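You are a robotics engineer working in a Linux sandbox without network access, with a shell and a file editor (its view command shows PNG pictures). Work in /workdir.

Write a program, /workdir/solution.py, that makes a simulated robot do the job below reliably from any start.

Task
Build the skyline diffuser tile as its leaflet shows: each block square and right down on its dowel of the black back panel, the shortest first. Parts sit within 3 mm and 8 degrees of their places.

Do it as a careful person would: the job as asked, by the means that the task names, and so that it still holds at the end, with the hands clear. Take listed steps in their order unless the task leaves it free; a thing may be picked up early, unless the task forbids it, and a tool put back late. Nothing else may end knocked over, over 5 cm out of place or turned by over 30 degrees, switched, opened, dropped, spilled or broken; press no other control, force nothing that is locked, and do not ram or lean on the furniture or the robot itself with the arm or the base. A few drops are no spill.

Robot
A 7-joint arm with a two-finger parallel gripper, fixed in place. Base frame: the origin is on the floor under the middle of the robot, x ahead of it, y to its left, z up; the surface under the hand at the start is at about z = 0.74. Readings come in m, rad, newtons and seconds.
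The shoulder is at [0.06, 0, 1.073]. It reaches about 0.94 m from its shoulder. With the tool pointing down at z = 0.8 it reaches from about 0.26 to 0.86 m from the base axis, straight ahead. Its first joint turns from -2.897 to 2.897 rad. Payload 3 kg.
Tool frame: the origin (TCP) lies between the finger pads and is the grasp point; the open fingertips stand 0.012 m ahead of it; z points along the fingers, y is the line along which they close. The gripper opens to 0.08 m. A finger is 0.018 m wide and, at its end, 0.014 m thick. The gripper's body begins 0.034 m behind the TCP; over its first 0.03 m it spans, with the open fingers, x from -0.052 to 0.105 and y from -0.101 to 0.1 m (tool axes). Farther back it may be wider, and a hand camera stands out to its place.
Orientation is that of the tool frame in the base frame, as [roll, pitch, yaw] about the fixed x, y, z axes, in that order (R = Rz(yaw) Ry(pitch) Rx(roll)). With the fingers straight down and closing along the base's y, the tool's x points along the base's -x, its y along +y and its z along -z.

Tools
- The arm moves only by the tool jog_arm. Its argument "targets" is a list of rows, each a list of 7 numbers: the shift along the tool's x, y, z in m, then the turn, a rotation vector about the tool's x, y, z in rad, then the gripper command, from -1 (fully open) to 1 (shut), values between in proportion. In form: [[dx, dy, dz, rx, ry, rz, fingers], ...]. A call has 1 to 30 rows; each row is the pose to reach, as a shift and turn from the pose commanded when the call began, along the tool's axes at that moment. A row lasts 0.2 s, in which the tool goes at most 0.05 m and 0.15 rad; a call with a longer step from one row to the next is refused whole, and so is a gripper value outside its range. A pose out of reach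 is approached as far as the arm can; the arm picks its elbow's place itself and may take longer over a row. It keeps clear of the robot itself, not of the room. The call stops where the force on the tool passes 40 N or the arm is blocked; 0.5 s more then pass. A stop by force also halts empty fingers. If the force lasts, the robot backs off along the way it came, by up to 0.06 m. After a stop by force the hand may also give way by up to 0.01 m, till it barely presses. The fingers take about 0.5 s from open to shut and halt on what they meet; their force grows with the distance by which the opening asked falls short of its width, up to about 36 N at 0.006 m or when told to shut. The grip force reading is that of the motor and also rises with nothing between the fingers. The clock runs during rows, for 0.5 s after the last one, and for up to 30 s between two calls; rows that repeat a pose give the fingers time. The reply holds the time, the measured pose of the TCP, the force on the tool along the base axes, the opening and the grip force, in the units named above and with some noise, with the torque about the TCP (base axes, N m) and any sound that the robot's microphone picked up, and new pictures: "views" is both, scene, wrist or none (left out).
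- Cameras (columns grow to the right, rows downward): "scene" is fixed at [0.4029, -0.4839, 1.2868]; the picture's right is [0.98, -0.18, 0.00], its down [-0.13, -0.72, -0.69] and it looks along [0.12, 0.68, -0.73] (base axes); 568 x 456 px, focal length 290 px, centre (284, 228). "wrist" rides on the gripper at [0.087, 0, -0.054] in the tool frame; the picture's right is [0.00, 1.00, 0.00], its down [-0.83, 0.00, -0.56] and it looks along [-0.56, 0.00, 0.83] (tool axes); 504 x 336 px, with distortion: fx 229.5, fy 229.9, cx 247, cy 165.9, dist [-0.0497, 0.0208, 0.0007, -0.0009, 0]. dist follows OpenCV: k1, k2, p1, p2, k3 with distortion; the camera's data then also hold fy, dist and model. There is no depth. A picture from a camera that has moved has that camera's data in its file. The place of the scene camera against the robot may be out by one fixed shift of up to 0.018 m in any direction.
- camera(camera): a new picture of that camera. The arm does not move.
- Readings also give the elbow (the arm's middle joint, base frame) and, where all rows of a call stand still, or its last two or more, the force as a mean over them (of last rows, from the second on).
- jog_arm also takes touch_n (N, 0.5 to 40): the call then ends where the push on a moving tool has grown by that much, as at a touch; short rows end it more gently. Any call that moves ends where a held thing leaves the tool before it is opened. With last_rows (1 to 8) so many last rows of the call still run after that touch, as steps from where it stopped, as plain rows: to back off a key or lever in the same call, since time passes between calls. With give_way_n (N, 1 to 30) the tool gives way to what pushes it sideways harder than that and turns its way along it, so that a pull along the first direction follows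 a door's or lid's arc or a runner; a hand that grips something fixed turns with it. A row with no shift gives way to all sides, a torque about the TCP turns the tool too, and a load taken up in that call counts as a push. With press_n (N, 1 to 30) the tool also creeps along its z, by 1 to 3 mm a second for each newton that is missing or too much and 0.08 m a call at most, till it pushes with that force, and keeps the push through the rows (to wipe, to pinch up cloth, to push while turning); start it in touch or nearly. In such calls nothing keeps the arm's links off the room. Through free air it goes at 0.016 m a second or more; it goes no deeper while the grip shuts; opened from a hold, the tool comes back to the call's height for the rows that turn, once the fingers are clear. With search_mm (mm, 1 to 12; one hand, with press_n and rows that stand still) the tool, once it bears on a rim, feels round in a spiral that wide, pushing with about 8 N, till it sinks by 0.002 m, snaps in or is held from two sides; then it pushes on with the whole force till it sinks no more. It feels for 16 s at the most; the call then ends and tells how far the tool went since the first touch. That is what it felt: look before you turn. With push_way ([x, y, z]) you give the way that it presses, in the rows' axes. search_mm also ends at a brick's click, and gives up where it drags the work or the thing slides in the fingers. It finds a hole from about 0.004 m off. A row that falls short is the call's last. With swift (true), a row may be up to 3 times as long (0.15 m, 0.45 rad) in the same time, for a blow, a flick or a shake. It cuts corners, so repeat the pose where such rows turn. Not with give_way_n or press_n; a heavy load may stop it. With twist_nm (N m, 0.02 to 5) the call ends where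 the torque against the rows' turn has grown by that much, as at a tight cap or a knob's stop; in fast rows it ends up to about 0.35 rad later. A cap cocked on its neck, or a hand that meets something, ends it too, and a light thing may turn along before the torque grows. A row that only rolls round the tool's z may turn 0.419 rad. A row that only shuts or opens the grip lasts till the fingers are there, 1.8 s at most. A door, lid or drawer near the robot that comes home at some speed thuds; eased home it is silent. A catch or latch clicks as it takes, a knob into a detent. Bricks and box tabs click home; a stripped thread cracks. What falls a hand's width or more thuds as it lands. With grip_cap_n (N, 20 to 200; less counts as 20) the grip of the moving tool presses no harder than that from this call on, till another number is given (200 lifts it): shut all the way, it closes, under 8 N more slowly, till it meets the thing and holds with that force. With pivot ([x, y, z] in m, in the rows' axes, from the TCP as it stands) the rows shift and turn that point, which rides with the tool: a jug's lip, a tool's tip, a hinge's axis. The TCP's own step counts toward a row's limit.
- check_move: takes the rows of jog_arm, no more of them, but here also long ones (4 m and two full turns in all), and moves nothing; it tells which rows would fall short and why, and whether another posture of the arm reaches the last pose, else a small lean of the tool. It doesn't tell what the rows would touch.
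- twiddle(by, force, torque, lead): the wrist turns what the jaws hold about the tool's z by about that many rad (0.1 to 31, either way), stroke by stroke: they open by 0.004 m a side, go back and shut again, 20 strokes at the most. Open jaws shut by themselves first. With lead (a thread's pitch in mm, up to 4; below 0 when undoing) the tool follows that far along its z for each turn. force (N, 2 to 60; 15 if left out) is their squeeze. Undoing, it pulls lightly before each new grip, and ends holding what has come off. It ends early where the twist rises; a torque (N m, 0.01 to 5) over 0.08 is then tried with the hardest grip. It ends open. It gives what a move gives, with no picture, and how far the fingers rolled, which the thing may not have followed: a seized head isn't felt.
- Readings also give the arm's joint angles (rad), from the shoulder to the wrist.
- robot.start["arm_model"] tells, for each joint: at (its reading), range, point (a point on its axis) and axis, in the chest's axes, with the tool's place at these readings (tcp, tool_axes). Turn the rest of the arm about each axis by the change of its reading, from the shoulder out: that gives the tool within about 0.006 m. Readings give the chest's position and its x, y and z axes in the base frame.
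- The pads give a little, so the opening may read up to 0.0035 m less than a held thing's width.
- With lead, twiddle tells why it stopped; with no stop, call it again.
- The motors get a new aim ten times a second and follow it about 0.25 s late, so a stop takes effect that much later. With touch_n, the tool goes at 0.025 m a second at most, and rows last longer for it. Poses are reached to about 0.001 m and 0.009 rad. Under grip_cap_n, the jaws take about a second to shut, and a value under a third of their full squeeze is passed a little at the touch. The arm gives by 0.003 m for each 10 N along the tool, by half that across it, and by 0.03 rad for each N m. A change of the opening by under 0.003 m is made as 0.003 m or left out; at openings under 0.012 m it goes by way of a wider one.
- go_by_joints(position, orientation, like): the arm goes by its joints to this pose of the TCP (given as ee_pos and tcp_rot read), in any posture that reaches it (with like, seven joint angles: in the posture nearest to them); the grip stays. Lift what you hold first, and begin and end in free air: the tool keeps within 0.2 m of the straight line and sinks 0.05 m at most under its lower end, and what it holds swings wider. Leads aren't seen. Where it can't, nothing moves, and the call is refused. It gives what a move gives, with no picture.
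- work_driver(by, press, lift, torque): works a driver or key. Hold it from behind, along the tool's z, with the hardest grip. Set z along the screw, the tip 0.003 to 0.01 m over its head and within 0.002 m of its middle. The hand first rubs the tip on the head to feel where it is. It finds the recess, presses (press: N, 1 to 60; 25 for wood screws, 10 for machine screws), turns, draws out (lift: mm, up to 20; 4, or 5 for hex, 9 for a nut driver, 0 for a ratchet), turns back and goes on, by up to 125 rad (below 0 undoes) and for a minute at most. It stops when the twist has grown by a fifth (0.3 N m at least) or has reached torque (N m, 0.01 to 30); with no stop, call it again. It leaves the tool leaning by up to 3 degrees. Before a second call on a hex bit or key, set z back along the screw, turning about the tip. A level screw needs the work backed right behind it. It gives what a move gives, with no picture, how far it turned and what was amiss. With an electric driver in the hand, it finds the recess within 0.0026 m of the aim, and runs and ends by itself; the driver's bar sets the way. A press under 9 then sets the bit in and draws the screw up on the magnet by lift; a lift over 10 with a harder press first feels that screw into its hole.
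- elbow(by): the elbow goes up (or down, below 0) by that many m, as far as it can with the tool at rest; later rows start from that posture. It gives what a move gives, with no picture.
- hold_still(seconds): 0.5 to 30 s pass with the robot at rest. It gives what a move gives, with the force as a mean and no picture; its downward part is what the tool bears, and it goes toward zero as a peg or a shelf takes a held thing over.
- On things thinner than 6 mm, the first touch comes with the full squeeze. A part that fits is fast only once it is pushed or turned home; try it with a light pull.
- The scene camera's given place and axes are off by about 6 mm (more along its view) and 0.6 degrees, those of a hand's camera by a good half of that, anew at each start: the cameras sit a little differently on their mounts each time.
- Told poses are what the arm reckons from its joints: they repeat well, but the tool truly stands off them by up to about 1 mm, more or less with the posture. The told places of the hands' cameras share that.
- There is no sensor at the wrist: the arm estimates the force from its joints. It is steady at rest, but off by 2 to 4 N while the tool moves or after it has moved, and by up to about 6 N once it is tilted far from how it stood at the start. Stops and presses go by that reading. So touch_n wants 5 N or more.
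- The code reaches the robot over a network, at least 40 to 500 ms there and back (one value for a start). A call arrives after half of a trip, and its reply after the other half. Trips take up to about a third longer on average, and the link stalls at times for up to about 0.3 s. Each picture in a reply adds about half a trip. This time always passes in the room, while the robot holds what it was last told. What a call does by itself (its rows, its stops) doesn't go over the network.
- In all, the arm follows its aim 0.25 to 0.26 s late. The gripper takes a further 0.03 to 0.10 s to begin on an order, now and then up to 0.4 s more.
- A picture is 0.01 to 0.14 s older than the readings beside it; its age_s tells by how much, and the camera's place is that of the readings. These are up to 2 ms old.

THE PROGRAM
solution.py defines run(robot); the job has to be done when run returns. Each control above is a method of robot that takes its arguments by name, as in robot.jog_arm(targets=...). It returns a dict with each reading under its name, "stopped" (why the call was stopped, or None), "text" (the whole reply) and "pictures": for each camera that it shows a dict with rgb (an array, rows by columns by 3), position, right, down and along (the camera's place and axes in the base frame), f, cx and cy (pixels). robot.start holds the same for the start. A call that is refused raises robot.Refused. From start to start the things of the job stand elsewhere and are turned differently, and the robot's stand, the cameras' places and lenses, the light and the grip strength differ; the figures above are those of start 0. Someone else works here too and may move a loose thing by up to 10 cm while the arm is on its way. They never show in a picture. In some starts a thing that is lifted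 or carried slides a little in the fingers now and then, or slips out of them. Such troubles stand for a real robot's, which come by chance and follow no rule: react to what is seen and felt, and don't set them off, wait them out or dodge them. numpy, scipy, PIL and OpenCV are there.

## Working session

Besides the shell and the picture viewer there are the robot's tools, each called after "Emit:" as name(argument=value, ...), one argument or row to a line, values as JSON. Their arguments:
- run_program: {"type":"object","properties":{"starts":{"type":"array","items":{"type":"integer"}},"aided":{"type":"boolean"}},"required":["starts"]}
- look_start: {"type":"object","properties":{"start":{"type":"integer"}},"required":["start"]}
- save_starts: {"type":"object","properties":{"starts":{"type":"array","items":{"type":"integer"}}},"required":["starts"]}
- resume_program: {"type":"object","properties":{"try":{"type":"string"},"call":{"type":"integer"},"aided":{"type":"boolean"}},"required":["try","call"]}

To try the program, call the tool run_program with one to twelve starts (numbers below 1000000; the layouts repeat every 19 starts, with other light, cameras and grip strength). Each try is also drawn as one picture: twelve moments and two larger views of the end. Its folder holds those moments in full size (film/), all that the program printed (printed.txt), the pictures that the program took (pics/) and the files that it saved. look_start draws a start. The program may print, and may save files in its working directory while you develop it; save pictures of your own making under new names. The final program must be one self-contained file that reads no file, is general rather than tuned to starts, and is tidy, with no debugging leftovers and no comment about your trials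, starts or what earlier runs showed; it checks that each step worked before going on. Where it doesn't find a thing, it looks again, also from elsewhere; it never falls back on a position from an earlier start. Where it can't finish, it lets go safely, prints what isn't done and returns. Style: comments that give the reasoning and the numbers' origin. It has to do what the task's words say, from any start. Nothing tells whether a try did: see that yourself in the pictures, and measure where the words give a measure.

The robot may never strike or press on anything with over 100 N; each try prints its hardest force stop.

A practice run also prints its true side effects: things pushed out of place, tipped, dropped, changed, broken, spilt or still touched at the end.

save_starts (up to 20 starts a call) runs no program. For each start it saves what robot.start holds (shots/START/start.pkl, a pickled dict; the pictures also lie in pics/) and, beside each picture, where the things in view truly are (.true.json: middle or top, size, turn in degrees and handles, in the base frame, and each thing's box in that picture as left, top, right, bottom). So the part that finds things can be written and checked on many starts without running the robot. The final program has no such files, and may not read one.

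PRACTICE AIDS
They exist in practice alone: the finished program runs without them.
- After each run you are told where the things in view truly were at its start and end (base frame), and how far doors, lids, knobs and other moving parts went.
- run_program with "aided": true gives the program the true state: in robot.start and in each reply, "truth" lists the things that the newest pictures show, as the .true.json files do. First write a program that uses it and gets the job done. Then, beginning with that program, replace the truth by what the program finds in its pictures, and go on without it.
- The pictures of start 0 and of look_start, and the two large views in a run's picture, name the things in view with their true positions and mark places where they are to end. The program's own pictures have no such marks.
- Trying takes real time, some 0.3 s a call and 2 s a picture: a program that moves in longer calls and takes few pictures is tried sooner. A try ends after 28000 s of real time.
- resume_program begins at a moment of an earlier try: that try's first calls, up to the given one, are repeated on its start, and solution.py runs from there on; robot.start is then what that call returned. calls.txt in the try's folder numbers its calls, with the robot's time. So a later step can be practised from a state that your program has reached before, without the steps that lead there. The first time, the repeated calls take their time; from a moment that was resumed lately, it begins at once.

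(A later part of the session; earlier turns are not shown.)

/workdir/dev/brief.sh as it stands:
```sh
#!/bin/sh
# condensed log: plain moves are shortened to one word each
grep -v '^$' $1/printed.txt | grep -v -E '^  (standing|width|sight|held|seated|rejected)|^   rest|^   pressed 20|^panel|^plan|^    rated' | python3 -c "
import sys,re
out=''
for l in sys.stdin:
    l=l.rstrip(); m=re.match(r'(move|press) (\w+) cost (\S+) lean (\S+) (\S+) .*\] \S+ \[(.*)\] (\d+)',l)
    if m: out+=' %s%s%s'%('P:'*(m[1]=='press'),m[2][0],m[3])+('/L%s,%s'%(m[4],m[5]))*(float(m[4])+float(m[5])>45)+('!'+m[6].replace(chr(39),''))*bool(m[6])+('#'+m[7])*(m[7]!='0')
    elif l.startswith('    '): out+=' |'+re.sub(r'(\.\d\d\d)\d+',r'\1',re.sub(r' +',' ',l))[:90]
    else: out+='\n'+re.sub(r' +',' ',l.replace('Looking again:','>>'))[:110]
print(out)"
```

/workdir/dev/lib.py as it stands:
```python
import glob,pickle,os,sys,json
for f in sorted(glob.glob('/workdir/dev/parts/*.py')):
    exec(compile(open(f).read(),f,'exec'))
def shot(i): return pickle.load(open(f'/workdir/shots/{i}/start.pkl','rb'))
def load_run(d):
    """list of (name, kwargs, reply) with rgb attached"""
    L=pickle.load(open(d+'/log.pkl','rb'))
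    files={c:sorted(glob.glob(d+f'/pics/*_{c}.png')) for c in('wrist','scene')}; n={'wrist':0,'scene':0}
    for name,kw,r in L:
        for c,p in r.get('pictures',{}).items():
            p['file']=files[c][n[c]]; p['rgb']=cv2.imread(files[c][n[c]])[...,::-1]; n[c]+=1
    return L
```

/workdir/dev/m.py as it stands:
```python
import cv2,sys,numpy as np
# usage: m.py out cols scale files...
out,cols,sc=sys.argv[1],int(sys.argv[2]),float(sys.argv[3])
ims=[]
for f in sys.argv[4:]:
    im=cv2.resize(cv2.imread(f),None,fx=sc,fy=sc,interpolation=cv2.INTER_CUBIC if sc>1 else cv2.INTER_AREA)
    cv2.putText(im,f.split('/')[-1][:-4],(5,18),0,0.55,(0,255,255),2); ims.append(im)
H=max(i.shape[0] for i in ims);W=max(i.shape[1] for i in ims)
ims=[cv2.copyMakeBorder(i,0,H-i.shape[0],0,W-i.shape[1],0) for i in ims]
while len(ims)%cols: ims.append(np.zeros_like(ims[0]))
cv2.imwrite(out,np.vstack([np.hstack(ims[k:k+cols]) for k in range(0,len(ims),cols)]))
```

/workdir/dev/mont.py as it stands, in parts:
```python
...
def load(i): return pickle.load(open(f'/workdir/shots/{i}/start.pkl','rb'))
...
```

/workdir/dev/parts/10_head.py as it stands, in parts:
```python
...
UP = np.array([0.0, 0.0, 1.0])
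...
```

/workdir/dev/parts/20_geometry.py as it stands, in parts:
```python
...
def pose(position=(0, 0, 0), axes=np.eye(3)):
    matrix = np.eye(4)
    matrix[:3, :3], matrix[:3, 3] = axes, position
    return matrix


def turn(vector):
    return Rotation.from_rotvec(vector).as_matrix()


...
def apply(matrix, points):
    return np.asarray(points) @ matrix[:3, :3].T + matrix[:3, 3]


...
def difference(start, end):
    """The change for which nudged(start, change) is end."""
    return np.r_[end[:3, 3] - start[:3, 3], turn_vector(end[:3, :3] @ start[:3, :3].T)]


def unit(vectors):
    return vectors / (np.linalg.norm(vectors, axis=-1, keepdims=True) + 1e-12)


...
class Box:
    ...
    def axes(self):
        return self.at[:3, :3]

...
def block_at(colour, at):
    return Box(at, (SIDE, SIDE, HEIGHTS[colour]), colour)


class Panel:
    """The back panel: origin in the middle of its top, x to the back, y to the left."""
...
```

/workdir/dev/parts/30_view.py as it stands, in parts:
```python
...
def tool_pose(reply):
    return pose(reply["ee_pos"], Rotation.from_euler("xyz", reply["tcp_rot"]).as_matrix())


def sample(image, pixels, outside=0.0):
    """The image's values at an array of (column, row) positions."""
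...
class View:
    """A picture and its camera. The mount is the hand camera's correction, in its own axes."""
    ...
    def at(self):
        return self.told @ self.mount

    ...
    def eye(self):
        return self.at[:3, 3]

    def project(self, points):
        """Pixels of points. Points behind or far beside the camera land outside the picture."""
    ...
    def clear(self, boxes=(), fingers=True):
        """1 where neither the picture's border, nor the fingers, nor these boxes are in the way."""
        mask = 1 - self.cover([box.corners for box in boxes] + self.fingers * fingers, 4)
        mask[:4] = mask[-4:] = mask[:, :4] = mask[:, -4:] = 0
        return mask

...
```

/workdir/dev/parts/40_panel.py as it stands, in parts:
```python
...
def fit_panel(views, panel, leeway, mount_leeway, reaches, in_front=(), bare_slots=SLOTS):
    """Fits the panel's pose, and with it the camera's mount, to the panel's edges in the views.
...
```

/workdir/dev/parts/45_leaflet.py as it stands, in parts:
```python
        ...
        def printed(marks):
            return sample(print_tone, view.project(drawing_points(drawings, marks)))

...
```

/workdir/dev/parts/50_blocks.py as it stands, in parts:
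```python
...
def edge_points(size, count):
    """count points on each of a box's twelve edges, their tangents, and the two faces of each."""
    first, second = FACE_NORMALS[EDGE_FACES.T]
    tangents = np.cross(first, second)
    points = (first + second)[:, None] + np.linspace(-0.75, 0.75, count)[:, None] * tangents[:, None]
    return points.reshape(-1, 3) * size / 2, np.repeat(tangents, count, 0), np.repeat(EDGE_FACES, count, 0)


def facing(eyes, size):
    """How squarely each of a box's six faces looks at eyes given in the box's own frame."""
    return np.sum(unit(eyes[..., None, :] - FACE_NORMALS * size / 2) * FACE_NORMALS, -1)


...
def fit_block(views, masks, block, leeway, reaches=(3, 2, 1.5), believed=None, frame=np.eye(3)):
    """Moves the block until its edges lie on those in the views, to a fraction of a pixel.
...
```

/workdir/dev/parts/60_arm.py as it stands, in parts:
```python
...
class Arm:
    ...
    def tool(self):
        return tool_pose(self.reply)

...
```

```bash
cd /workdir; for d in $(ls -d runs/* | tail -4); do echo == $d; dev/brief.sh $d | head -60; done
```

```text
== runs/017_start22
 w2.9
DROP at row 7 of 20
>> the block slipped out of the fingers.
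 examine white [0.563 0.311 0.755] 4 | holes None 0.011 | found white [0.562 0.310 0.755] [-0. 0. 1.] 0.65 w5.2
DROP at row 11 of 20
>> the block slipped out of the fingers.
 examine white [0.454 0.189 0.755] 4 | holes None 0.010 | found white [0.453 0.188 0.755] [-0. 0. 1.] 0.71 w4.2 w5.0 o2.1 o17.3!brown b1.5
DROP at row 4 of 20
>> the block slipped out of the fingers.
 examine brown [ 0.557 -0.062 0.785] 4 | tumbled 0.03 | holes None 0.015 | found brown [ 0.556 -0.061 0.785] [-0. 0. 1.] 0.6 o17.3!brown b1.8
 examine brown [ 0.532 -0.265 0.784] 4 | tumbled 0.62 | holes 0.014 None | found brown [ 0.529 -0.264 0.785] [0. 0. 1.] 0.57 o1.3 t0.5 t1.5
 slid? [-5.600e+00 1.000e-01 -3.000e-01 -1.700e+00 3.812e+02 8.000e-01] share 0.71
 slid? [-5.200e+00 4.000e-01 -4.000e-01 -5.000e-01 3.854e+02 3.000e-01] share 0.70
 slid? [ -5.3 0. -0.8 -0.5 293.6 0.3] share 0.70
 slid? [ -7.5 0.5 -0.6 -1.2 291.7 0.7] share 0.70
 slid? [-1.070e+01 2.000e-01 1.700e+00 -1.500e+00 2.371e+02 7.000e-01] share 0.63
 slid? [-2.000e-01 -1.000e-01 -4.400e+00 -4.000e-01 2.325e+02 -4.000e-01] share 0.64
 slid? [-1.00e-01 -1.00e-01 -4.60e+00 4.00e-01 2.33e+02 -1.10e+00] share 0.64
 slid? [-0.000e+00 2.000e-01 -3.000e+00 4.000e-01 2.898e+02 -1.000e+00] share 0.64
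>> the block does not go onto its dowel.
 slid? [-1.310e+01 -0.000e+00 2.100e+00 -1.000e-01 2.459e+02 0.000e+00] share 0.58
 examine teal [ 0.472 -0.115 0.769] 4 | holes None 0.026 | found teal [ 0.485 -0.111 0.770] [-0. 0. 1.] 0.73 t0.9
DROP at row 10 of 20
>> the block slipped out of the fingers.
 examine teal [ 0.484 -0.027 0.769] 4 | holes None 0.019 | found teal [ 0.483 -0.026 0.770] [-0. 0. 1.] 0.69 t1.1 g0.8 g0.9 b0.7 b0.7
10 of 10 blocks are on their dowels.
== runs/017_start23

 examine brown [ 0.262 -0.496 0.76 ] 4 | tumbled 0.04
 examine brown [0.262 0.308 0.76 ] 0
 examine brown [0.262 0.23 0.76 ] 2 | tumbled 0.06
 examine brown [ 0.667 -0.04 0.784] 4 | tumbled 0.52 | holes None 0.023 | found brown [ 0.666 -0.040 0.784] [-0. 0. 1.] 0.5 w20.4!brown b2.1
 examine brown [ 0.409 -0.196 0.784] 4 | tumbled 0.54 | holes None 0.024 | found brown [ 0.408 -0.194 0.785 ] [0. 0. 1.] 0.57 w3.3
DROP at row 10 of 20
>> the block slipped out of the fingers.
 examine white [0.649 0.233 0.76 ] 4 | holes 0.437 0.010 | found white [0.647 0.233 0.760] [ 0.75 0.66 -0. ] 0.61 w3.4
 examine white [0.439 0.284 0.76 ] 4 | holes 0.017 0.280 | found white [0.439 0.285 0.760] [ 0.58 -0.81 0. ] 0.64 w10.3/L10,58
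DROP at row 8 of 20
>> the block slipped out of the fingers.
 examine white [0.458 0.148 0.754] 4 | tumbled 0.26 | holes None 0.633 | found white [0.457 0.148 0.754] [-0. 0. -1.] 0.59 w44.8/L20,56!orange, grey g2.2
 examine grey [ 0.529 -0.316 0.776] 4 | tumbled 0.54 | holes None 0.027 | found grey [ 0.529 -0.314 0.777] [-0. 0. 1.] 0.53 w28.8/L20,56!orange o2.2
 examine orange [0.379 0.284 0.762] 4 | holes None 0.020 | found orange [0.378 0.284 0.762] [-0. 0. 1.] 0.85 w12.8/L20,56
>> the block slipped out of the fingers.
 examine white [0.495 0.087 0.755] 4
 gone? white [0.432 0.099 0.754] 0.3 4.0 | tumbled 0.56 | holes None 0.620 | found white [0.492 0.081 0.767 ] [-0. -0. -1.] 0.56
 examine white [0.43 0.092 0.76 ] 4 | tumbled 0.51 | holes None 0.007 | found white [0.425 0.092 0.754] [-0. 0. 1.] 0.49 w11.6/L20,56
 examine white [0.649 0.284 0.763] 4 | holes 0.021 0.201 | found white [0.647 0.287 0.760] [ 0.45 -0.89 -0. ] 0.68 w24.6/L30,38!teal t4.3
 examine teal [0.409 0.194 0.769] 4 | tumbled 0.48 | holes None 0.033 | found teal [0.408 0.195 0.769] [-0. -0. 1.] 0.6 w8.4/L30,38
>> the white block is not where it was.
 examine white [0.61 0.236 0.76 ] 4 | tumbled 0.56 | holes 0.019 0.260 | found white [0.614 0.239 0.760] [ 0.44 -0.9 0. ] 0.57 w8.6/L30,38
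 examine white [0.559 0.284 0.76 ] 4 | holes None 0.010 | found white [0.559 0.285 0.754] [-0. 0. 1.] 0.74 w3.4 w3.3
DROP at row 2 of 16
>> the block slipped out of the fingers.
 examine white [0.428 0.094 0.754] 4 | tumbled 0.48 | holes None 0.039 | found white [0.427 0.093 0.754] [-0. 0. 1.] 0.48 w3.6 o1.1
DROP at row 2 of 20
>> the block slipped out of the fingers.
 examine orange [0.384 0.282 0.763] 4 | holes None 0.024 | found orange [0.383 0.282 0.762] [0. 0. 1.] 0.83 o2.3 o5.1 t0.5 t0.8 g0.8 g0.9 b0.6 b0.6
10 of 10 blocks are on their dowels.
== runs/017_start28
 w5.8
>> the block slipped out of the fingers.
 examine white [0.282 0.599 0.754] 4 | holes None 0.023 | found white [0.285 0.591 0.767] [0. 0. 1.] 0.77 w8.4 w7.0 o1.9
>> the orange block is not where it was.
 examine orange [0.562 0.38 0.762] 4 | holes None 0.020 | found orange [0.561 0.379 0.763] [ 0. -0. 1.] 0.74 o2.7 o2.3 t0.4 t3.0
DROP at row 7 of 20
>> the block slipped out of the fingers.
 examine teal [0.327 0.763 0.771] 4 | holes None 0.033 | found teal [0.327 0.764 0.77 ] [-0. -0. 1.] 0.76 t3.0
>> the block slipped out of the fingers.
 examine teal [0.317 0.82 0.76 ] 3 | holes 0.238 None | found teal [0.313 0.807 0.761] [ 0.37 0.93 -0. ] 0.81 t7.1
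>> the block slipped out of the fingers.
 examine teal [0.26 0.742 0.76 ] 4 | holes None 0.038 | found teal [0.254 0.727 0.761] [ 0.41 0.91 -0. ] 0.92 t6.2
>> the block slipped out of the fingers.
 examine teal [0.455 0.352 0.76 ] 4 | holes 0.038 0.266 | found teal [0.439 0.352 0.761] [ 0.92 -0.4 0. ] 0.75 t6.9/L40,36
DROP at row 9 of 20
>> the block slipped out of the fingers.
 examine teal [0.554 0.391 0.76 ] 4 | holes 0.043 0.166 | found teal [0.539 0.390 0.761] [ 0.95 -0.32 0. ] 0.81 t23.2/L40,36!grey g3.2
 examine grey [0.239 0.466 0.776] 4 | holes None 0.020 | found grey [0.238 0.464 0.777] [-0. 0. 1.] 0.72 t6.8/L40,36
DROP at row 2 of 20
>> the block slipped out of the fingers.
 examine teal [0.539 0.393 0.768] 4 | holes 0.050 0.245 | found teal [0.545 0.389 0.761] [ 0.94 -0.35 0. ] 0.8 t7.7/L30,46
DROP at row 5 of 20
>> the block slipped out of the fingers.
 examine teal [0.587 0.385 0.76 ] 4 | holes 0.054 0.256 | found teal [0.575 0.388 0.761] [ 0.82 -0.57 0. ] 0.74 t7.7/L30,46
 examine teal [0.569 0.346 0.773] 4 | holes None 0.033 | found teal [0.572 0.344 0.770] [-0. 0. 1.] 0.8 t2.1 g0.8 g0.9 b0.6 b0.7
10 of 10 blocks are on their dowels.
== runs/017_start31
 w3.2 w22.2!brown b1.8
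DROP at row 10 of 20
>> the block slipped out of the fingers.
 gone? orange [0.435 0.151 0.762] 0.19 2.0
 examine orange [0.391 0.156 0.763] 4 | holes None 0.026 | found orange [0.391 0.156 0.762] [-0. -0. 1.] 0.68
 examine brown [0.519 0.202 0.76 ] 4 | tumbled 0.48 | holes 0.040 0.348 | found brown [0.551 0.207 0.761 ] [1. 0.09 0.01] 0.43 b26.6/L29,50!teal t3.6
 examine teal [0.441 0.235 0.769] 4 | tumbled 0.48 | holes None 0.034 | found teal [0.440 0.233 0.769] [0. 0. 1.] 0.56 b10.6/L29,50
 examine brown [ 0.381 -0.245 0.787] 1
>> the brown block is not seen where it was left.
>> no way was found to get at the white block.
>> no way was found to get at the white block.
>> no way was found to get at the white block.
>> no way was found to get at the white block.
>> no way was found to get at the white block.
>> no way was found to get at the white block.
>> no way was found to get at the white block.
>> no way was found to get at the white block.
>> no way was found to get at the white block.
>> no way was found to get at the white block.
>> no way was found to get at the white block.
>> no way was found to get at the white block.
Stopping: many tries in a row have brought no progress.
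Not done: the orange block is missing from place 2 from the left in the front row.
Not done: the grey block is missing from place 3 from the left in the front row.
Not done: the teal block is missing from place 4 from the left in the front row.
Not done: the brown block is missing from place 5 from the left in the front row.
Not done: the teal block is missing from place 1 from the left in the back row.
Not done: the brown block is missing from place 2 from the left in the back row.
Not done: the white block is missing from place 3 from the left in the back row.
Not done: the orange block is missing from place 4 from the left in the back row.
Not done: the grey block is missing from place 5 from the left in the back row.
1 of 10 blocks are on their dowels.
```

```bash
cd /workdir; python3 - <<'EOF'
import pickle,numpy as np
np.set_printoptions(suppress=True,precision=2,linewidth=170)
L=pickle.load(open('runs/017_start31/log.pkl','rb'))
last=[i for i,(n,kw,r) in enumerate(L) if n=='camera'][-1]
print(last,len(L))
c=0
for i in range(last-16,last+60):
    n,kw,r=L[i]
    if n=='check_move':
        c+=1
        if c in(1,2,3,8,20,30): print(i,n,len(kw['targets']),r['text'][:330].replace('\n',' '))
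    elif 'joint angles' in r: print(i,n,np.array(r['ee_pos']),np.array(r['tcp_rot']),np.array(r['joint angles']),r['stopped'])
print([ (i,n) for i,(n,kw,r) in enumerate(L) if n=='go_by_joints'])
EOF
grep -n -A32 'move teal cost 1.5' runs/017_start22/printed.txt | cut -c1-120
```

```text
190 2775
174 check_move 3 would fall short: row 1, 2, 3 (row 1: joint 1, 6 at its end (1 is at the shoulder); short by 0.014 m and 0.593 rad; another posture of the arm reaches the last pose)
175 check_move 4 would fall short: row 1, 2, 3, 4 (row 1: joint 1, 6 at its end (1 is at the shoulder); short by 0.003 m and 0.401 rad; another posture of the arm reaches the last pose)
176 check_move 4 would fall short: row 1, 2, 3, 4 (row 1: joint 1, 6 at its end (1 is at the shoulder); short by 0.002 m and 0.471 rad; another posture of the arm reaches the last pose)
181 check_move 2 would fall short: row 1, 2 (row 1: joint 1, 6 at its end (1 is at the shoulder); short by 0.036 m and 0.768 rad; another posture of the arm reaches the last pose)
189 jog_arm [ 0.31 -0.22  0.9 ] [3.14 0.15 2.84] [-2.67 -0.27  1.7   2.52 -2.45 -0.58  1.91] None
195 check_move 3 would fall short: row 1, 2, 3 (row 1: joint 6, 7 at its end (1 is at the shoulder); short by 0.01 m and 0.122 rad; another posture of the arm reaches the last pose)
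199 jog_arm [ 0.31 -0.22  0.9 ] [3.14 0.15 2.84] [-2.67 -0.26  1.7   2.52 -2.45 -0.58  1.91] None
200 jog_arm [ 0.31 -0.22  0.9 ] [3.14 0.15 2.84] [-2.67 -0.26  1.7   2.52 -2.45 -0.58  1.91] None
207 check_move 7 would fall short: row 1, 2, 3, 4, 5, 6, 7 (row 1: joint 6, 7 at its end (1 is at the shoulder); short by 0.511 m and 0.192 rad; another posture of the arm reaches the last pose)
[]
111:move teal cost 1.5 lean 10 10 twist 84 -23 [0.    0.    0.019] 0.068 [] 0
112-  sight [ 0.2  1.  -0.  -3.7] share 0.70
113-  sight [ -0.   -1.3  -0.  -46.6] share 0.41
114-  sight [-0.2 -2.4 -0.  46. ] share 0.68
115-  width 0.0399 33.3
116-  held [-0.2 -0.  -0.3 -1.1 32.4  0.2] share 0.62
117-  slid? [-5.600e+00  1.000e-01 -3.000e-01 -1.700e+00  3.812e+02  8.000e-01] share 0.71
118-   rest [ 0.3 -0.6 17. ] [ 2.  2. -5.]
119-  held [ 0.7 -1.4 -0.8 -0.2 36.8 -1.3] share 0.82
120-  slid? [-5.200e+00  4.000e-01 -4.000e-01 -5.000e-01  3.854e+02  3.000e-01] share 0.70
121-   rest [-0.4  0.2 17.7] [-4. 10. -5.]
122-  held [ 2.2 -0.8 -1.   0.  10.8 -1.2] share 0.74
123-  slid? [ -5.3   0.   -0.8  -0.5 293.6   0.3] share 0.70
124-   rest [ 2.4  0.4 17.8] [ 2. -1.  1.]
125-  held [ 3.7 -0.9 -2.9 -0.1 24.7 -0.9] share 0.77
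126-  slid? [ -7.5   0.5  -0.6  -1.2 291.7   0.7] share 0.70
127-   rest [ 1.7 -2.5 20.1] [-1.  4.  5.]
128-  held [ 2.5 -0.9 -1.1 -0.7  9.9 -0.1] share 0.71
129-  slid? [-1.070e+01  2.000e-01  1.700e+00 -1.500e+00  2.371e+02  7.000e-01] share 0.63
130-   rest [-1.1 -2.2 19.9] [1. 5. 2.]
131-  held [-0.5  0.2 -0.4 -0.4 13.2  0.4] share 0.76
132-  slid? [-2.000e-01 -1.000e-01 -4.400e+00 -4.000e-01  2.325e+02 -4.000e-01] share 0.64
133-   rest [-1.7  0.3 20. ] [ 0.  2. -4.]
134-  held [-0.4  0.3 -0.6  1.  14.6 -0.6] share 0.78
135-  slid? [-1.00e-01 -1.00e-01 -4.60e+00  4.00e-01  2.33e+02 -1.10e+00] share 0.64
136-   rest [-0.3  2.5 19.6] [-1. -4. -2.]
137-  held [ 0.5 -0.1 -0.6  0.7 18.7 -0.8] share 0.73
138-  slid? [-0.000e+00  2.000e-01 -3.000e+00  4.000e-01  2.898e+02 -1.000e+00] share 0.64
139-   rest [ 1.2  2.3 19.7] [ 3.  8. -4.]
140-Looking again: the block does not go onto its dowel.
141-  held [-1.   0.1 -0.5  1.6 19.1 -0.6] share 0.71
142-  slid? [-1.310e+01 -0.000e+00  2.100e+00 -1.000e-01  2.459e+02  0.000e+00] share 0.58
143-  examine teal [ 0.472 -0.115  0.769] 4
```

```bash
cd /workdir; cat > dev/t22.py <<'EOF'
from lib import *
np.set_printoptions(suppress=True,precision=2,linewidth=170)
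L=load_run('/workdir/runs/017_start22')
# find the run of 8 in-hand pictures
cams=[i for i,(n,kw,r) in enumerate(L) if n=='camera']
def last(i):
    while 'width' not in L[i][2]: i-=1
    return L[i][2]
held=[i for i in cams if 0.03<last(i)['width']<0.043]
k=[j for j in range(len(held)-7) if cams.index(held[j+7])-cams.index(held[j])==7][0]
j=cams.index(held[k]); fs=[L[i][2]['pictures']['wrist']['file'] for i in cams[j-3:j+3]]
print(cams[j-3:j+3]); os.system('python3 /workdir/dev/m.py /tmp/a.png 3 1 '+' '.join(fs))
L=pickle.load(open('/workdir/runs/017_start31/log.pkl','rb'))
for i in range(120,175):
    n,kw,r=L[i]
    if 'joint angles' in r and (n!='jog_arm' or len(kw['targets'])>9): print(i,n,np.array(r['ee_pos']),np.array(r['tcp_rot']),np.array(r['joint angles']))
EOF
cd dev; python3 t22.py
```

```text
[317, 320, 323, 327, 335, 343]
127 jog_arm [0.44 0.23 0.82] [ 3.14  0.   -1.8 ] [ 0.13  0.26  0.37  2.56 -0.27  0.35 -0.59]
131 jog_arm [0.44 0.23 0.79] [-3.14  0.   -1.8 ] [ 0.2   0.35  0.29  2.54 -0.37  0.28 -0.52]
135 jog_arm [0.5  0.26 0.88] [3.14 0.13 0.02] [-0.17  0.31  0.68  2.28 -0.2   0.75 -2.5 ]
136 jog_arm [0.51 0.26 0.88] [3.13 0.15 0.41] [-0.18  0.36  0.71  2.2  -0.3   0.84 -2.81]
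139 jog_arm [0.48 0.17 0.89] [ 3.14  0.15 -1.09] [-0.26  0.07  0.62  2.56  0.21  0.56 -1.89]
143 jog_arm [0.38 0.2  0.88] [ 3.14  0.15 -2.59] [-0.17 -0.22  0.86  2.88  0.53  0.29 -0.37]
147 jog_arm [0.4  0.3  0.88] [3.14 0.15 2.2 ] [-0.9  -0.49  1.75  2.53  0.58  0.64  1.31]
152 jog_arm [0.58 0.21 0.86] [-3.14 -0.52 -3.06] [-2.15 -0.77  2.37  1.71  0.58  1.45 -0.1 ]
162 jog_arm [0.53 0.1  0.92] [ 3.14 -0.17  2.64] [-1.74 -0.28  1.91  2.33  0.47  0.91  0.33]
163 jog_arm [ 0.4  -0.2   0.92] [-3.13  0.77  1.11] [-1.72 -1.02  1.62  2.67  0.43  0.73  1.46]
164 jog_arm [ 0.38 -0.24  0.84] [-3.14  0.88  0.92] [-2.01 -1.14  1.91  2.56  0.48  0.71  1.63]
167 jog_arm [ 0.38 -0.24  0.82] [3.14 0.88 0.91] [-2.06 -1.16  1.99  2.53  0.52  0.69  1.67]
171 jog_arm [ 0.4  -0.25  0.91] [3.14 0.7  2.  ] [-2.06 -0.48  1.66  2.96  0.11 -0.36  0.76]
172 jog_arm [ 0.4  -0.26  0.91] [-3.14  0.58  2.78] [-2.86 -0.25  1.87  2.73 -1.22 -0.56  0.76]
```

View /tmp/a.png

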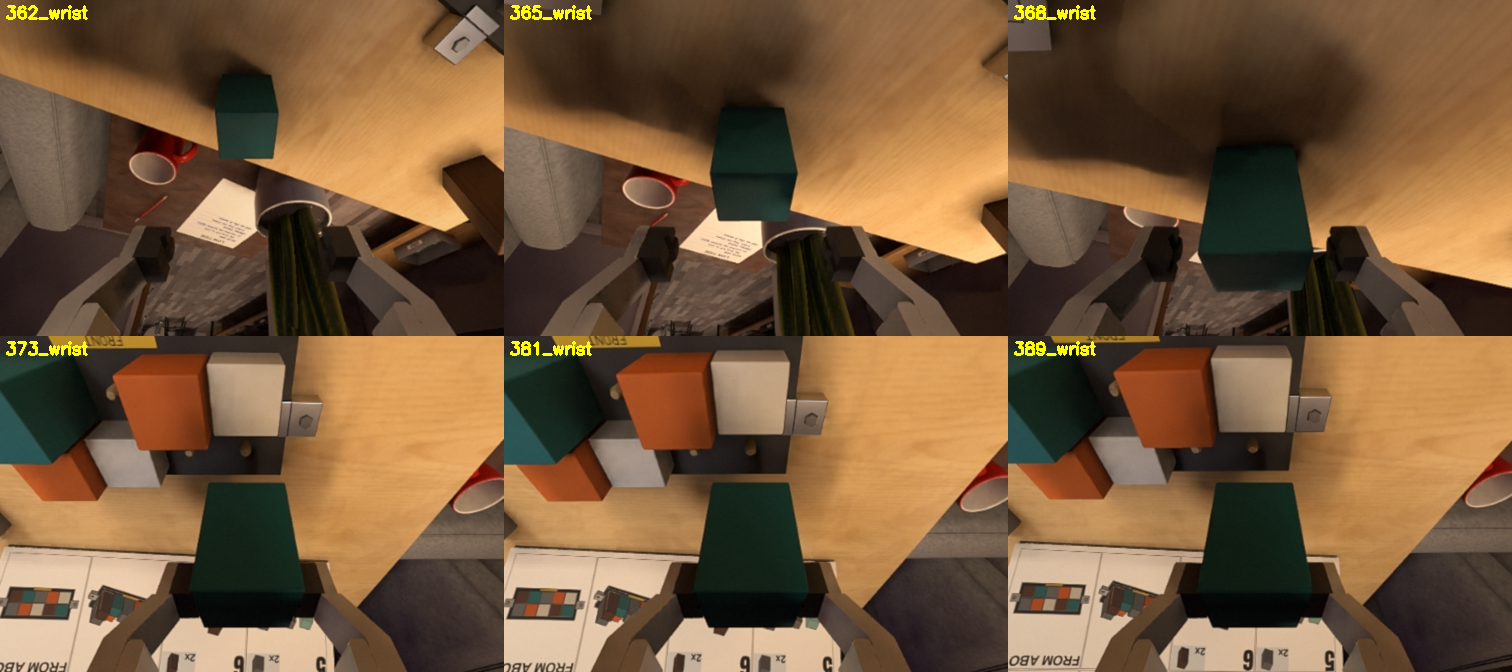

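```bash
cd /workdir/dev; cat > t22.py <<'EOF'
from lib import *
np.set_printoptions(suppress=True,precision=4,linewidth=170)
L=pickle.load(open('/workdir/runs/017_start22/log.pkl','rb'))
for i in (323,327,335,343,351):
    r=L[i][2]; j=i
    while 'width' not in L[j][2]: j-=1
    T=tool_pose(L[j][2])
    for t in r.get('truth',[]):
        if 'teal' in t['name'] and np.linalg.norm(np.array(t['centre'])-T[:3,3])<0.05: print(i,apply(np.linalg.inv(T),t['centre']),t)
seen=set()
for n,kw,r in L:
    for t in r.get('truth',[]):
        if t['name'] not in seen and 'block' not in t['name']: seen.add(t['name']); print({k:v for k,v in t.items() if k in('name','centre','size','top')})
import glob
for d in ['011_start21','011_start26','017_start22','017_start23','017_start28']:
    L=pickle.load(open(f'/workdir/runs/{d}/log.pkl','rb'))
    J=np.array([r['joint angles'] for n,kw,r in L if 'joint angles' in r]); print(d,J.min(0).round(1),J.max(0).round(1),np.mean(abs(J[:,2])>.4).round(2))
EOF
python3 t22.py
```

```text
323 [0.0028 0.0012 0.022 ] {'name': 'teal diffuser block', 'centre': [0.65, 0.366, 0.769], 'size': [0.04, 0.04, 0.058], 'yaw': -65.0, 'tilt': 0, 'foot_top_z': [0.74, 0.798]}
327 [ 0.0028 -0.0005  0.0222] {'name': 'teal diffuser block', 'centre': [0.565, 0.217, 0.846], 'size': [0.04, 0.04, 0.058], 'yaw': -180.0, 'tilt': 0, 'foot_top_z': [0.817, 0.875]}
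335 [0.0031 0.0004 0.0217] {'name': 'teal diffuser block', 'centre': [0.566, 0.217, 0.846], 'size': [0.04, 0.04, 0.058], 'yaw': 180.0, 'tilt': 1, 'foot_top_z': [0.816, 0.875]}
343 [ 0.0035 -0.0002  0.0227] {'name': 'teal diffuser block', 'centre': [0.566, 0.218, 0.845], 'size': [0.04, 0.04, 0.058], 'yaw': 180.0, 'tilt': 1, 'foot_top_z': [0.816, 0.875]}
351 [0.0032 0.0005 0.0215] {'name': 'teal diffuser block', 'centre': [0.571, 0.22, 0.846], 'size': [0.04, 0.04, 0.058], 'yaw': 180.0, 'tilt': 2, 'foot_top_z': [0.816, 0.875]}
{'name': 'diffuser leaflet', 'centre': [0.823, 0.114, 0.873], 'size': [0.42, 0.193, 0.265]}
{'name': 'microphone capsule', 'centre': [0.59, -0.345, 0.753], 'size': [0.035, 0.035, 0.026]}
{'name': 'snake plant', 'centre': [0.44, 0.59, 0.8], 'size': [0.168, 0.168, 0.5]}
{'name': 'mug', 'centre': [0.7, 0.59, 0.597], 'size': [0.116, 0.078, 0.095]}
{'name': 'red scrap tray', 'centre': [0.38, -0.305, 0.752], 'size': [0.1, 0.08, 0.025]}
{'name': 'microphone sleeve', 'centre': [0.59, -0.425, 0.77], 'size': [0.042, 0.042, 0.06]}
{'name': 'microphone leaflet', 'centre': [0.779, -0.415, 0.873], 'size': [0.42, 0.193, 0.265]}
{'name': 'microphone windscreen', 'centre': [0.59, -0.585, 0.765], 'size': [0.058, 0.058, 0.05]}
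011_start21 [ 0.6 -0.8 -0.9  1.4 -0.4  0.1 -3.2] [2.2 0.9 0.  2.8 0.8 1.6 1.4] 0.25
011_start26 [ 0.1 -0.2 -0.3  0.8 -0.9 -0.1 -1.5] [1.4 1.4 1.  2.5 0.2 1.8 1.8] 0.09
017_start22 [-0.7 -0.9 -1.8  1.6 -1.   0.1 -3.2] [2.3 0.8 0.7 3.  1.5 1.6 2. ] 0.3
017_start23 [-2.4 -1.2 -2.   1.2 -1.  -0.4 -3.5] [2.7 1.2 2.8 3.  1.7 1.8 2.1] 0.52
017_start28 [-0.3 -0.5 -1.   0.7 -1.   0.2 -3.1] [1.8 1.2 1.  2.7 1.1 1.7 1.9] 0.23
```

```bash
cd /workdir/dev; cat > t23.py <<'EOF'
# collects in-hand pictures with the true pose of the held block (aided logs), and the calibrated mount
from lib import *
import lib
out=[]
for d in sorted(glob.glob('/workdir/runs/01[27]_*')):
    L=load_run(d); views=[]; last=None; held=[]
    for i,(n,kw,r) in enumerate(L):
        if 'width' in r: last=r
        if n=='camera':
            rep={**last,**r}
            if len(views)<8: views.append(View(rep))
            elif 0.03<last['width']<0.043:
                T=tool_pose(last)
                for t in r.get('truth',[]):
                    if 'diffuser block' in t['name'] and np.linalg.norm(np.array(t['centre'])-T[:3,3])<0.05 and t['tilt']<3 and (not held or i-held[-1][0]>20):
                        held.append((i,{k:rep[k] for k in('pictures','ee_pos','tcp_rot','width')},t))
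    v=[float(x) for x in open(d+'/printed.txt').readline().replace('[',' ').replace(']',' ').split()[1:5]]
    panel,share=fit_panel(views,Panel(pose(v[:3],turn(v[3]*UP))),[0.01,0.01,0.003,0,0,0.03],[0.005]*3+[0.01]*3,(8,5,3,2,1.5))
    print(d[-11:],share,panel.top,len(held))
    out+=[(d[-11:],i,rep,t,views[0].mount) for i,rep,t in held]
pickle.dump(out,open('held.pkl','wb'))
EOF
cat > t24.py <<'EOF'
from lib import *
import time
np.set_printoptions(suppress=True,precision=1,linewidth=170)
H=pickle.load(open('held.pkl','rb'))
LEE=np.array([0.003,0.0004,0.003,0.003,0.04,0.003])
def case(h):
    d,i,rep,t,m=h; v=View(rep,mount=m); c=t['name'].split()[0]; y=v.tool[:3,1]
    z=unit(UP-y*y[2]); b=block_at(c,pose(t['centre'],np.c_[np.cross(y,z),y,z]))
    b.at[:3,3]-=y*(y@(b.centre-v.tool[:3,3]))
    return v,b
def foot(b): return apply(b.at,-UP*b.size[2]/2)
if __name__=='__main__':
  R=[]
  for h in H:
    v,b=case(h); f,s=fit_block([v],[v.clear()],b,LEE,(6,4,2,1.5),frame=v.tool[:3,:3])
    e=np.r_[(foot(f)-foot(b))@b.axes*1000,difference(b.at,f.at)[3:]@b.axes[:,1]*1000,s*100]; R.append(e)
    if s<.9 or abs(e[:3]).max()>2: print(h[0],h[1],b.colour,e)
  print(len(R),np.mean(R,0),np.std(R,0))
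EOF
export OMP_NUM_THREADS=1 OPENBLAS_NUM_THREADS=1; python3 t23.py; python3 t24.py
```

```text
012_start19 0.985153764581124 0.753150559040335 2
012_start20 0.9914438502673797 0.7531733610699628 12
012_start22 0.9647058823529412 0.7539254847713768 1
017_start22 0.9593147751605996 0.7538437255174057 14
017_start23 0.9561497326203209 0.7529888139078046 14
017_start28 0.9903640256959315 0.7534135843748075 10
017_start31 0.9626865671641791 0.7534333689740329 2
012_start19 82 white [  1.8   0.3  -0.  -19.1  89.8]
012_start19 106 white [ 2.4 -0.   0.3 15.8 97.6]
012_start20 44 white [  1.9  -0.   -0.8 -56.8  88.9]
012_start20 109 white [  2.1   0.3  -0.5 -21.3 100. ]
012_start20 445 orange [  2.7   0.1   0.4 -13.6 100. ]
012_start20 661 orange [  1.7   1.4   2.   -0.2 100. ]
012_start20 905 brown [ 2.1 -0.6  1.1 -8.7 97.6]
017_start22 123 white [  2.7   0.1   1.4  12.4 100. ]
017_start22 240 brown [ 2.5  0.2  0.5 15.9 92.7]
017_start22 300 teal [  2.7   0.2   1.2   8.5 100. ]
017_start22 327 teal [-4.5  0.   3.3 34.5 61.5]
017_start22 351 teal [  3.7   0.4   0.9 -21.1 100. ]
017_start22 375 teal [  4.2   0.5   1.4 -31.9 100. ]
017_start22 486 teal [ 2.8  0.3 -0.3 -0.5 94.9]
017_start22 591 brown [ 2.7  0.4  1.1 17.9 95.1]
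017_start28 682 grey [  2.1  -0.7   0.7  12.6 100. ]
017_start28 733 brown [ 1.7  0.1  0.7  7.7 87.8]
55 [ 1.3 -0.2  0.6  3.7 96.4] [ 1.3  0.6  0.6 15.8  5.8]
```

```bash
cd /workdir/dev; cat > t25.py <<'EOF'
from t24 import *
ims=[]
for h in H:
    if h[0]=='017_start22' and h[1] in (327,351,591):
        v,b=case(h); f,s=fit_block([v],[v.clear()],b,LEE,(6,4,2,1.5),frame=v.tool[:3,:3])
        im=cv2.resize((255*(v.rgb/255)**0.45).astype(np.uint8)[...,::-1].copy(),None,fx=3,fy=3,interpolation=cv2.INTER_CUBIC)
        for blk,col in((b,(0,255,0)),(f,(0,0,255))):
            p,t,fa=edge_points(blk.size,9); sq=facing((v.eye-blk.centre)@blk.axes,blk.size)[fa]; p=apply(blk.at,p); ok=(sq.max(-1)>0)&(sample(v.clear(),v.project(p))>.99)
            for q in v.project(p[ok]): cv2.circle(im,tuple(int(x) for x in (q+.5)*3),2,col,-1)
        ims.append(im[330:960,510:1020])
cv2.imwrite('/tmp/a.png',np.hstack(ims))
EOF
python3 t25.py
```

```text
(no output)
```

View /tmp/a.png

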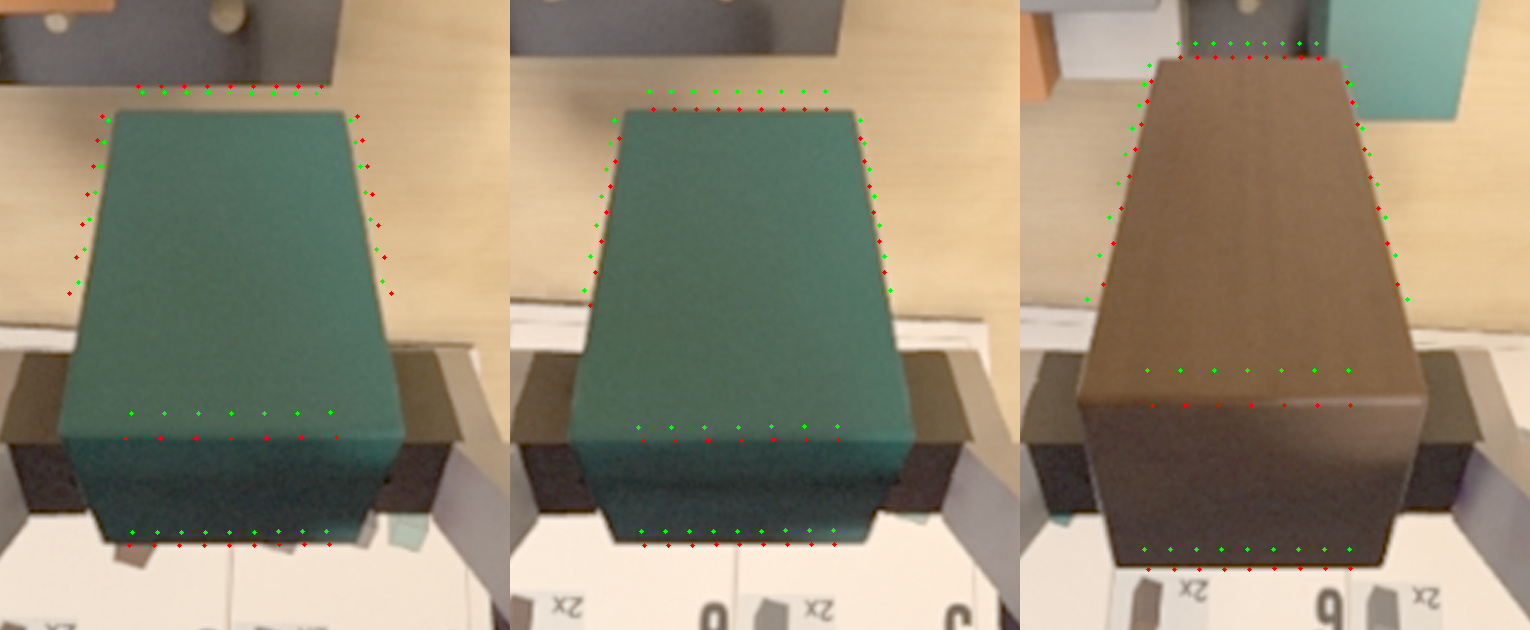

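```bash
cd /workdir/dev; grep -E '^   rest' ../runs/017_start22/printed.txt | awk 'NR<6||NR>13' | cut -c8-26 | tr '\n' ' '; echo; cat > t26.py <<'EOF'
from t24 import *
V={}
for d in sorted(glob.glob('/workdir/runs/01[27]_*')):
    L=load_run(d); views=[]
    for i,(n,kw,r) in enumerate(L):
        if 'width' in r: last=r
        if n=='camera' and len(views)<8: views.append({**last,**r})
    v=[float(x) for x in open(d+'/printed.txt').readline().replace('[',' ').replace(']',' ').split()[1:5]]
    V[d[-11:]]=(views,v)
for name,zl in (('free',.003),('fixed',0)):
  E=[]
  for d,(reps,v) in V.items():
    views=[View(r) for r in reps]
    panel,share=fit_panel(views,Panel(pose((*v[:2],.752),turn(v[3]*UP))),[0.01,0.01,zl,0,0,0.03],[0.005]*3+[0.01]*3,(8,5,3,2,1.5))
    R=[]
    for h in H:
        if h[0]==d:
            w,b=case((*h[:4],views[0].mount))
            f,s=fit_block([w],[w.clear()],b,LEE,(8,4,2,1.5),frame=w.tool[:3,:3])
            g,s=fit_block([w],[w.clear()],b,LEE*(1,1,1,0,0,0),(8,4,2,1.5),frame=w.tool[:3,:3])
            if s>.75: R.append(np.r_[(foot(f)-foot(b))@b.axes*1000,(foot(g)-foot(b))@b.axes*1000])
    E+=R; print(name,d,'%.3f'%share,(panel.at[:3,3]*1000),'mount',difference(np.eye(4),views[0].mount)*1000,len(R),np.mean(R,0) if R else '')
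  print(name,np.mean(E,0),np.std(E,0))
EOF
export OMP_NUM_THREADS=1 OPENBLAS_NUM_THREADS=1; python3 t26.py
```

```text
 [0.5 0.3 1.9] [ 1.  [0.2 0.9 1.7] [-5.  [-0.2  0.9  1.2] [  [0.3 0.7 0.3] [-3.  [0.3 0.1 0.4] [ 4.  [0.8 0.  1.4] [ 2.  [0.7 0.6 1.3] [ 4.  [0.4 0.3 0.7] [-3.  [0.8 0.3 0. ] [ 0.  [0.5 0.1 1.8] [ 6. 
free 012_start19 0.986 [689.8 -16.  753.1] mount [-0.7  4.8  2.   2.5  2.2 -0.9] 2 [2.1 0.1 0.2 2.  0.2 0.3]
free 012_start20 0.991 [540.7 -15.6 753.2] mount [ 1.3  1.6 -0.3 -1.1  5.7 -2.9] 11 [1.4 0.2 0.7 1.5 0.2 0.7]
free 012_start22 0.965 [541.6 135.1 753.9] mount [-0.7  3.2 -2.1 -3.6  8.3 -1.5] 1 [ 1.4 -1.1  0.4  1.4 -1.1  0.4]
free 017_start22 0.958 [541.7 135.1 753.8] mount [-0.5  3.4 -2.1 -3.2  8.  -0.9] 13 [ 1.9 -0.1  1.2  2.5 -0.1  1. ]
free 017_start23 0.956 [539.2  84.4 753. ] mount [-1.5 -0.7 -1.2  3.3  7.4  3.4] 14 [ 0.5 -0.6  0.3  0.6 -0.7  0.4]
free 017_start28 0.990 [357.5 547.9 753.4] mount [ 0.2  3.9 -0.  -1.9  0.4 -1.4] 10 [ 1.1 -0.4  0.7  1.3 -0.4  0.7]
free 017_start31 0.963 [540.5  34.5 753.4] mount [-3.3 -0.6 -3.2 -2.3 -2.7  2.2] 2 [ 0.9 -0.4  0.4  0.8 -0.4  0.5]
free [ 1.3 -0.3  0.7  1.4 -0.3  0.7] [1.3 0.6 0.6 1.  0.6 0.5]
fixed 012_start19 0.981 [689.8 -16.  752. ] mount [-0.7  4.   2.7  1.5  2.2 -1.1] 2 [ 1.8  0.1 -0.8  1.7  0.2 -0.6]
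fixed 012_start20 0.991 [540.7 -15.6 752. ] mount [ 1.3  0.7  0.4 -2.2  5.7 -3.2] 11 [ 1.2  0.2 -0.2  1.2  0.2 -0.2]
fixed 012_start22 0.942 [541.6 135.1 752. ] mount [-0.7  1.9 -1.  -5.2  8.4 -1.9] 1 [ 1.1 -1.1 -1.   1.  -1.1 -1. ]
fixed 017_start22 0.938 [541.7 135.1 752. ] mount [-0.6  2.2 -1.  -4.6  8.2 -1.3] 13 [ 2.3 -0.1 -0.4  2.3 -0.1 -0.4]
fixed 017_start23 0.953 [539.2  84.4 752. ] mount [-1.5 -1.4 -0.7  2.3  7.4  3.1] 14 [ 0.3 -0.7 -0.4  0.4 -0.7 -0.3]
fixed 017_start28 0.989 [357.4 547.8 752. ] mount [ 0.2  3.   0.8 -3.   0.3 -1.6] 10 [ 0.9 -0.4 -0.4  1.  -0.4 -0.3]
fixed 017_start31 0.958 [540.5  34.5 752. ] mount [-3.3 -1.4 -2.3 -3.2 -2.8  2. ] 2 [ 0.8 -0.4 -0.8  0.7 -0.4 -0.6]
fixed [ 1.2 -0.3 -0.4  1.2 -0.3 -0.3] [1.1 0.6 0.4 1.  0.6 0.4]
```

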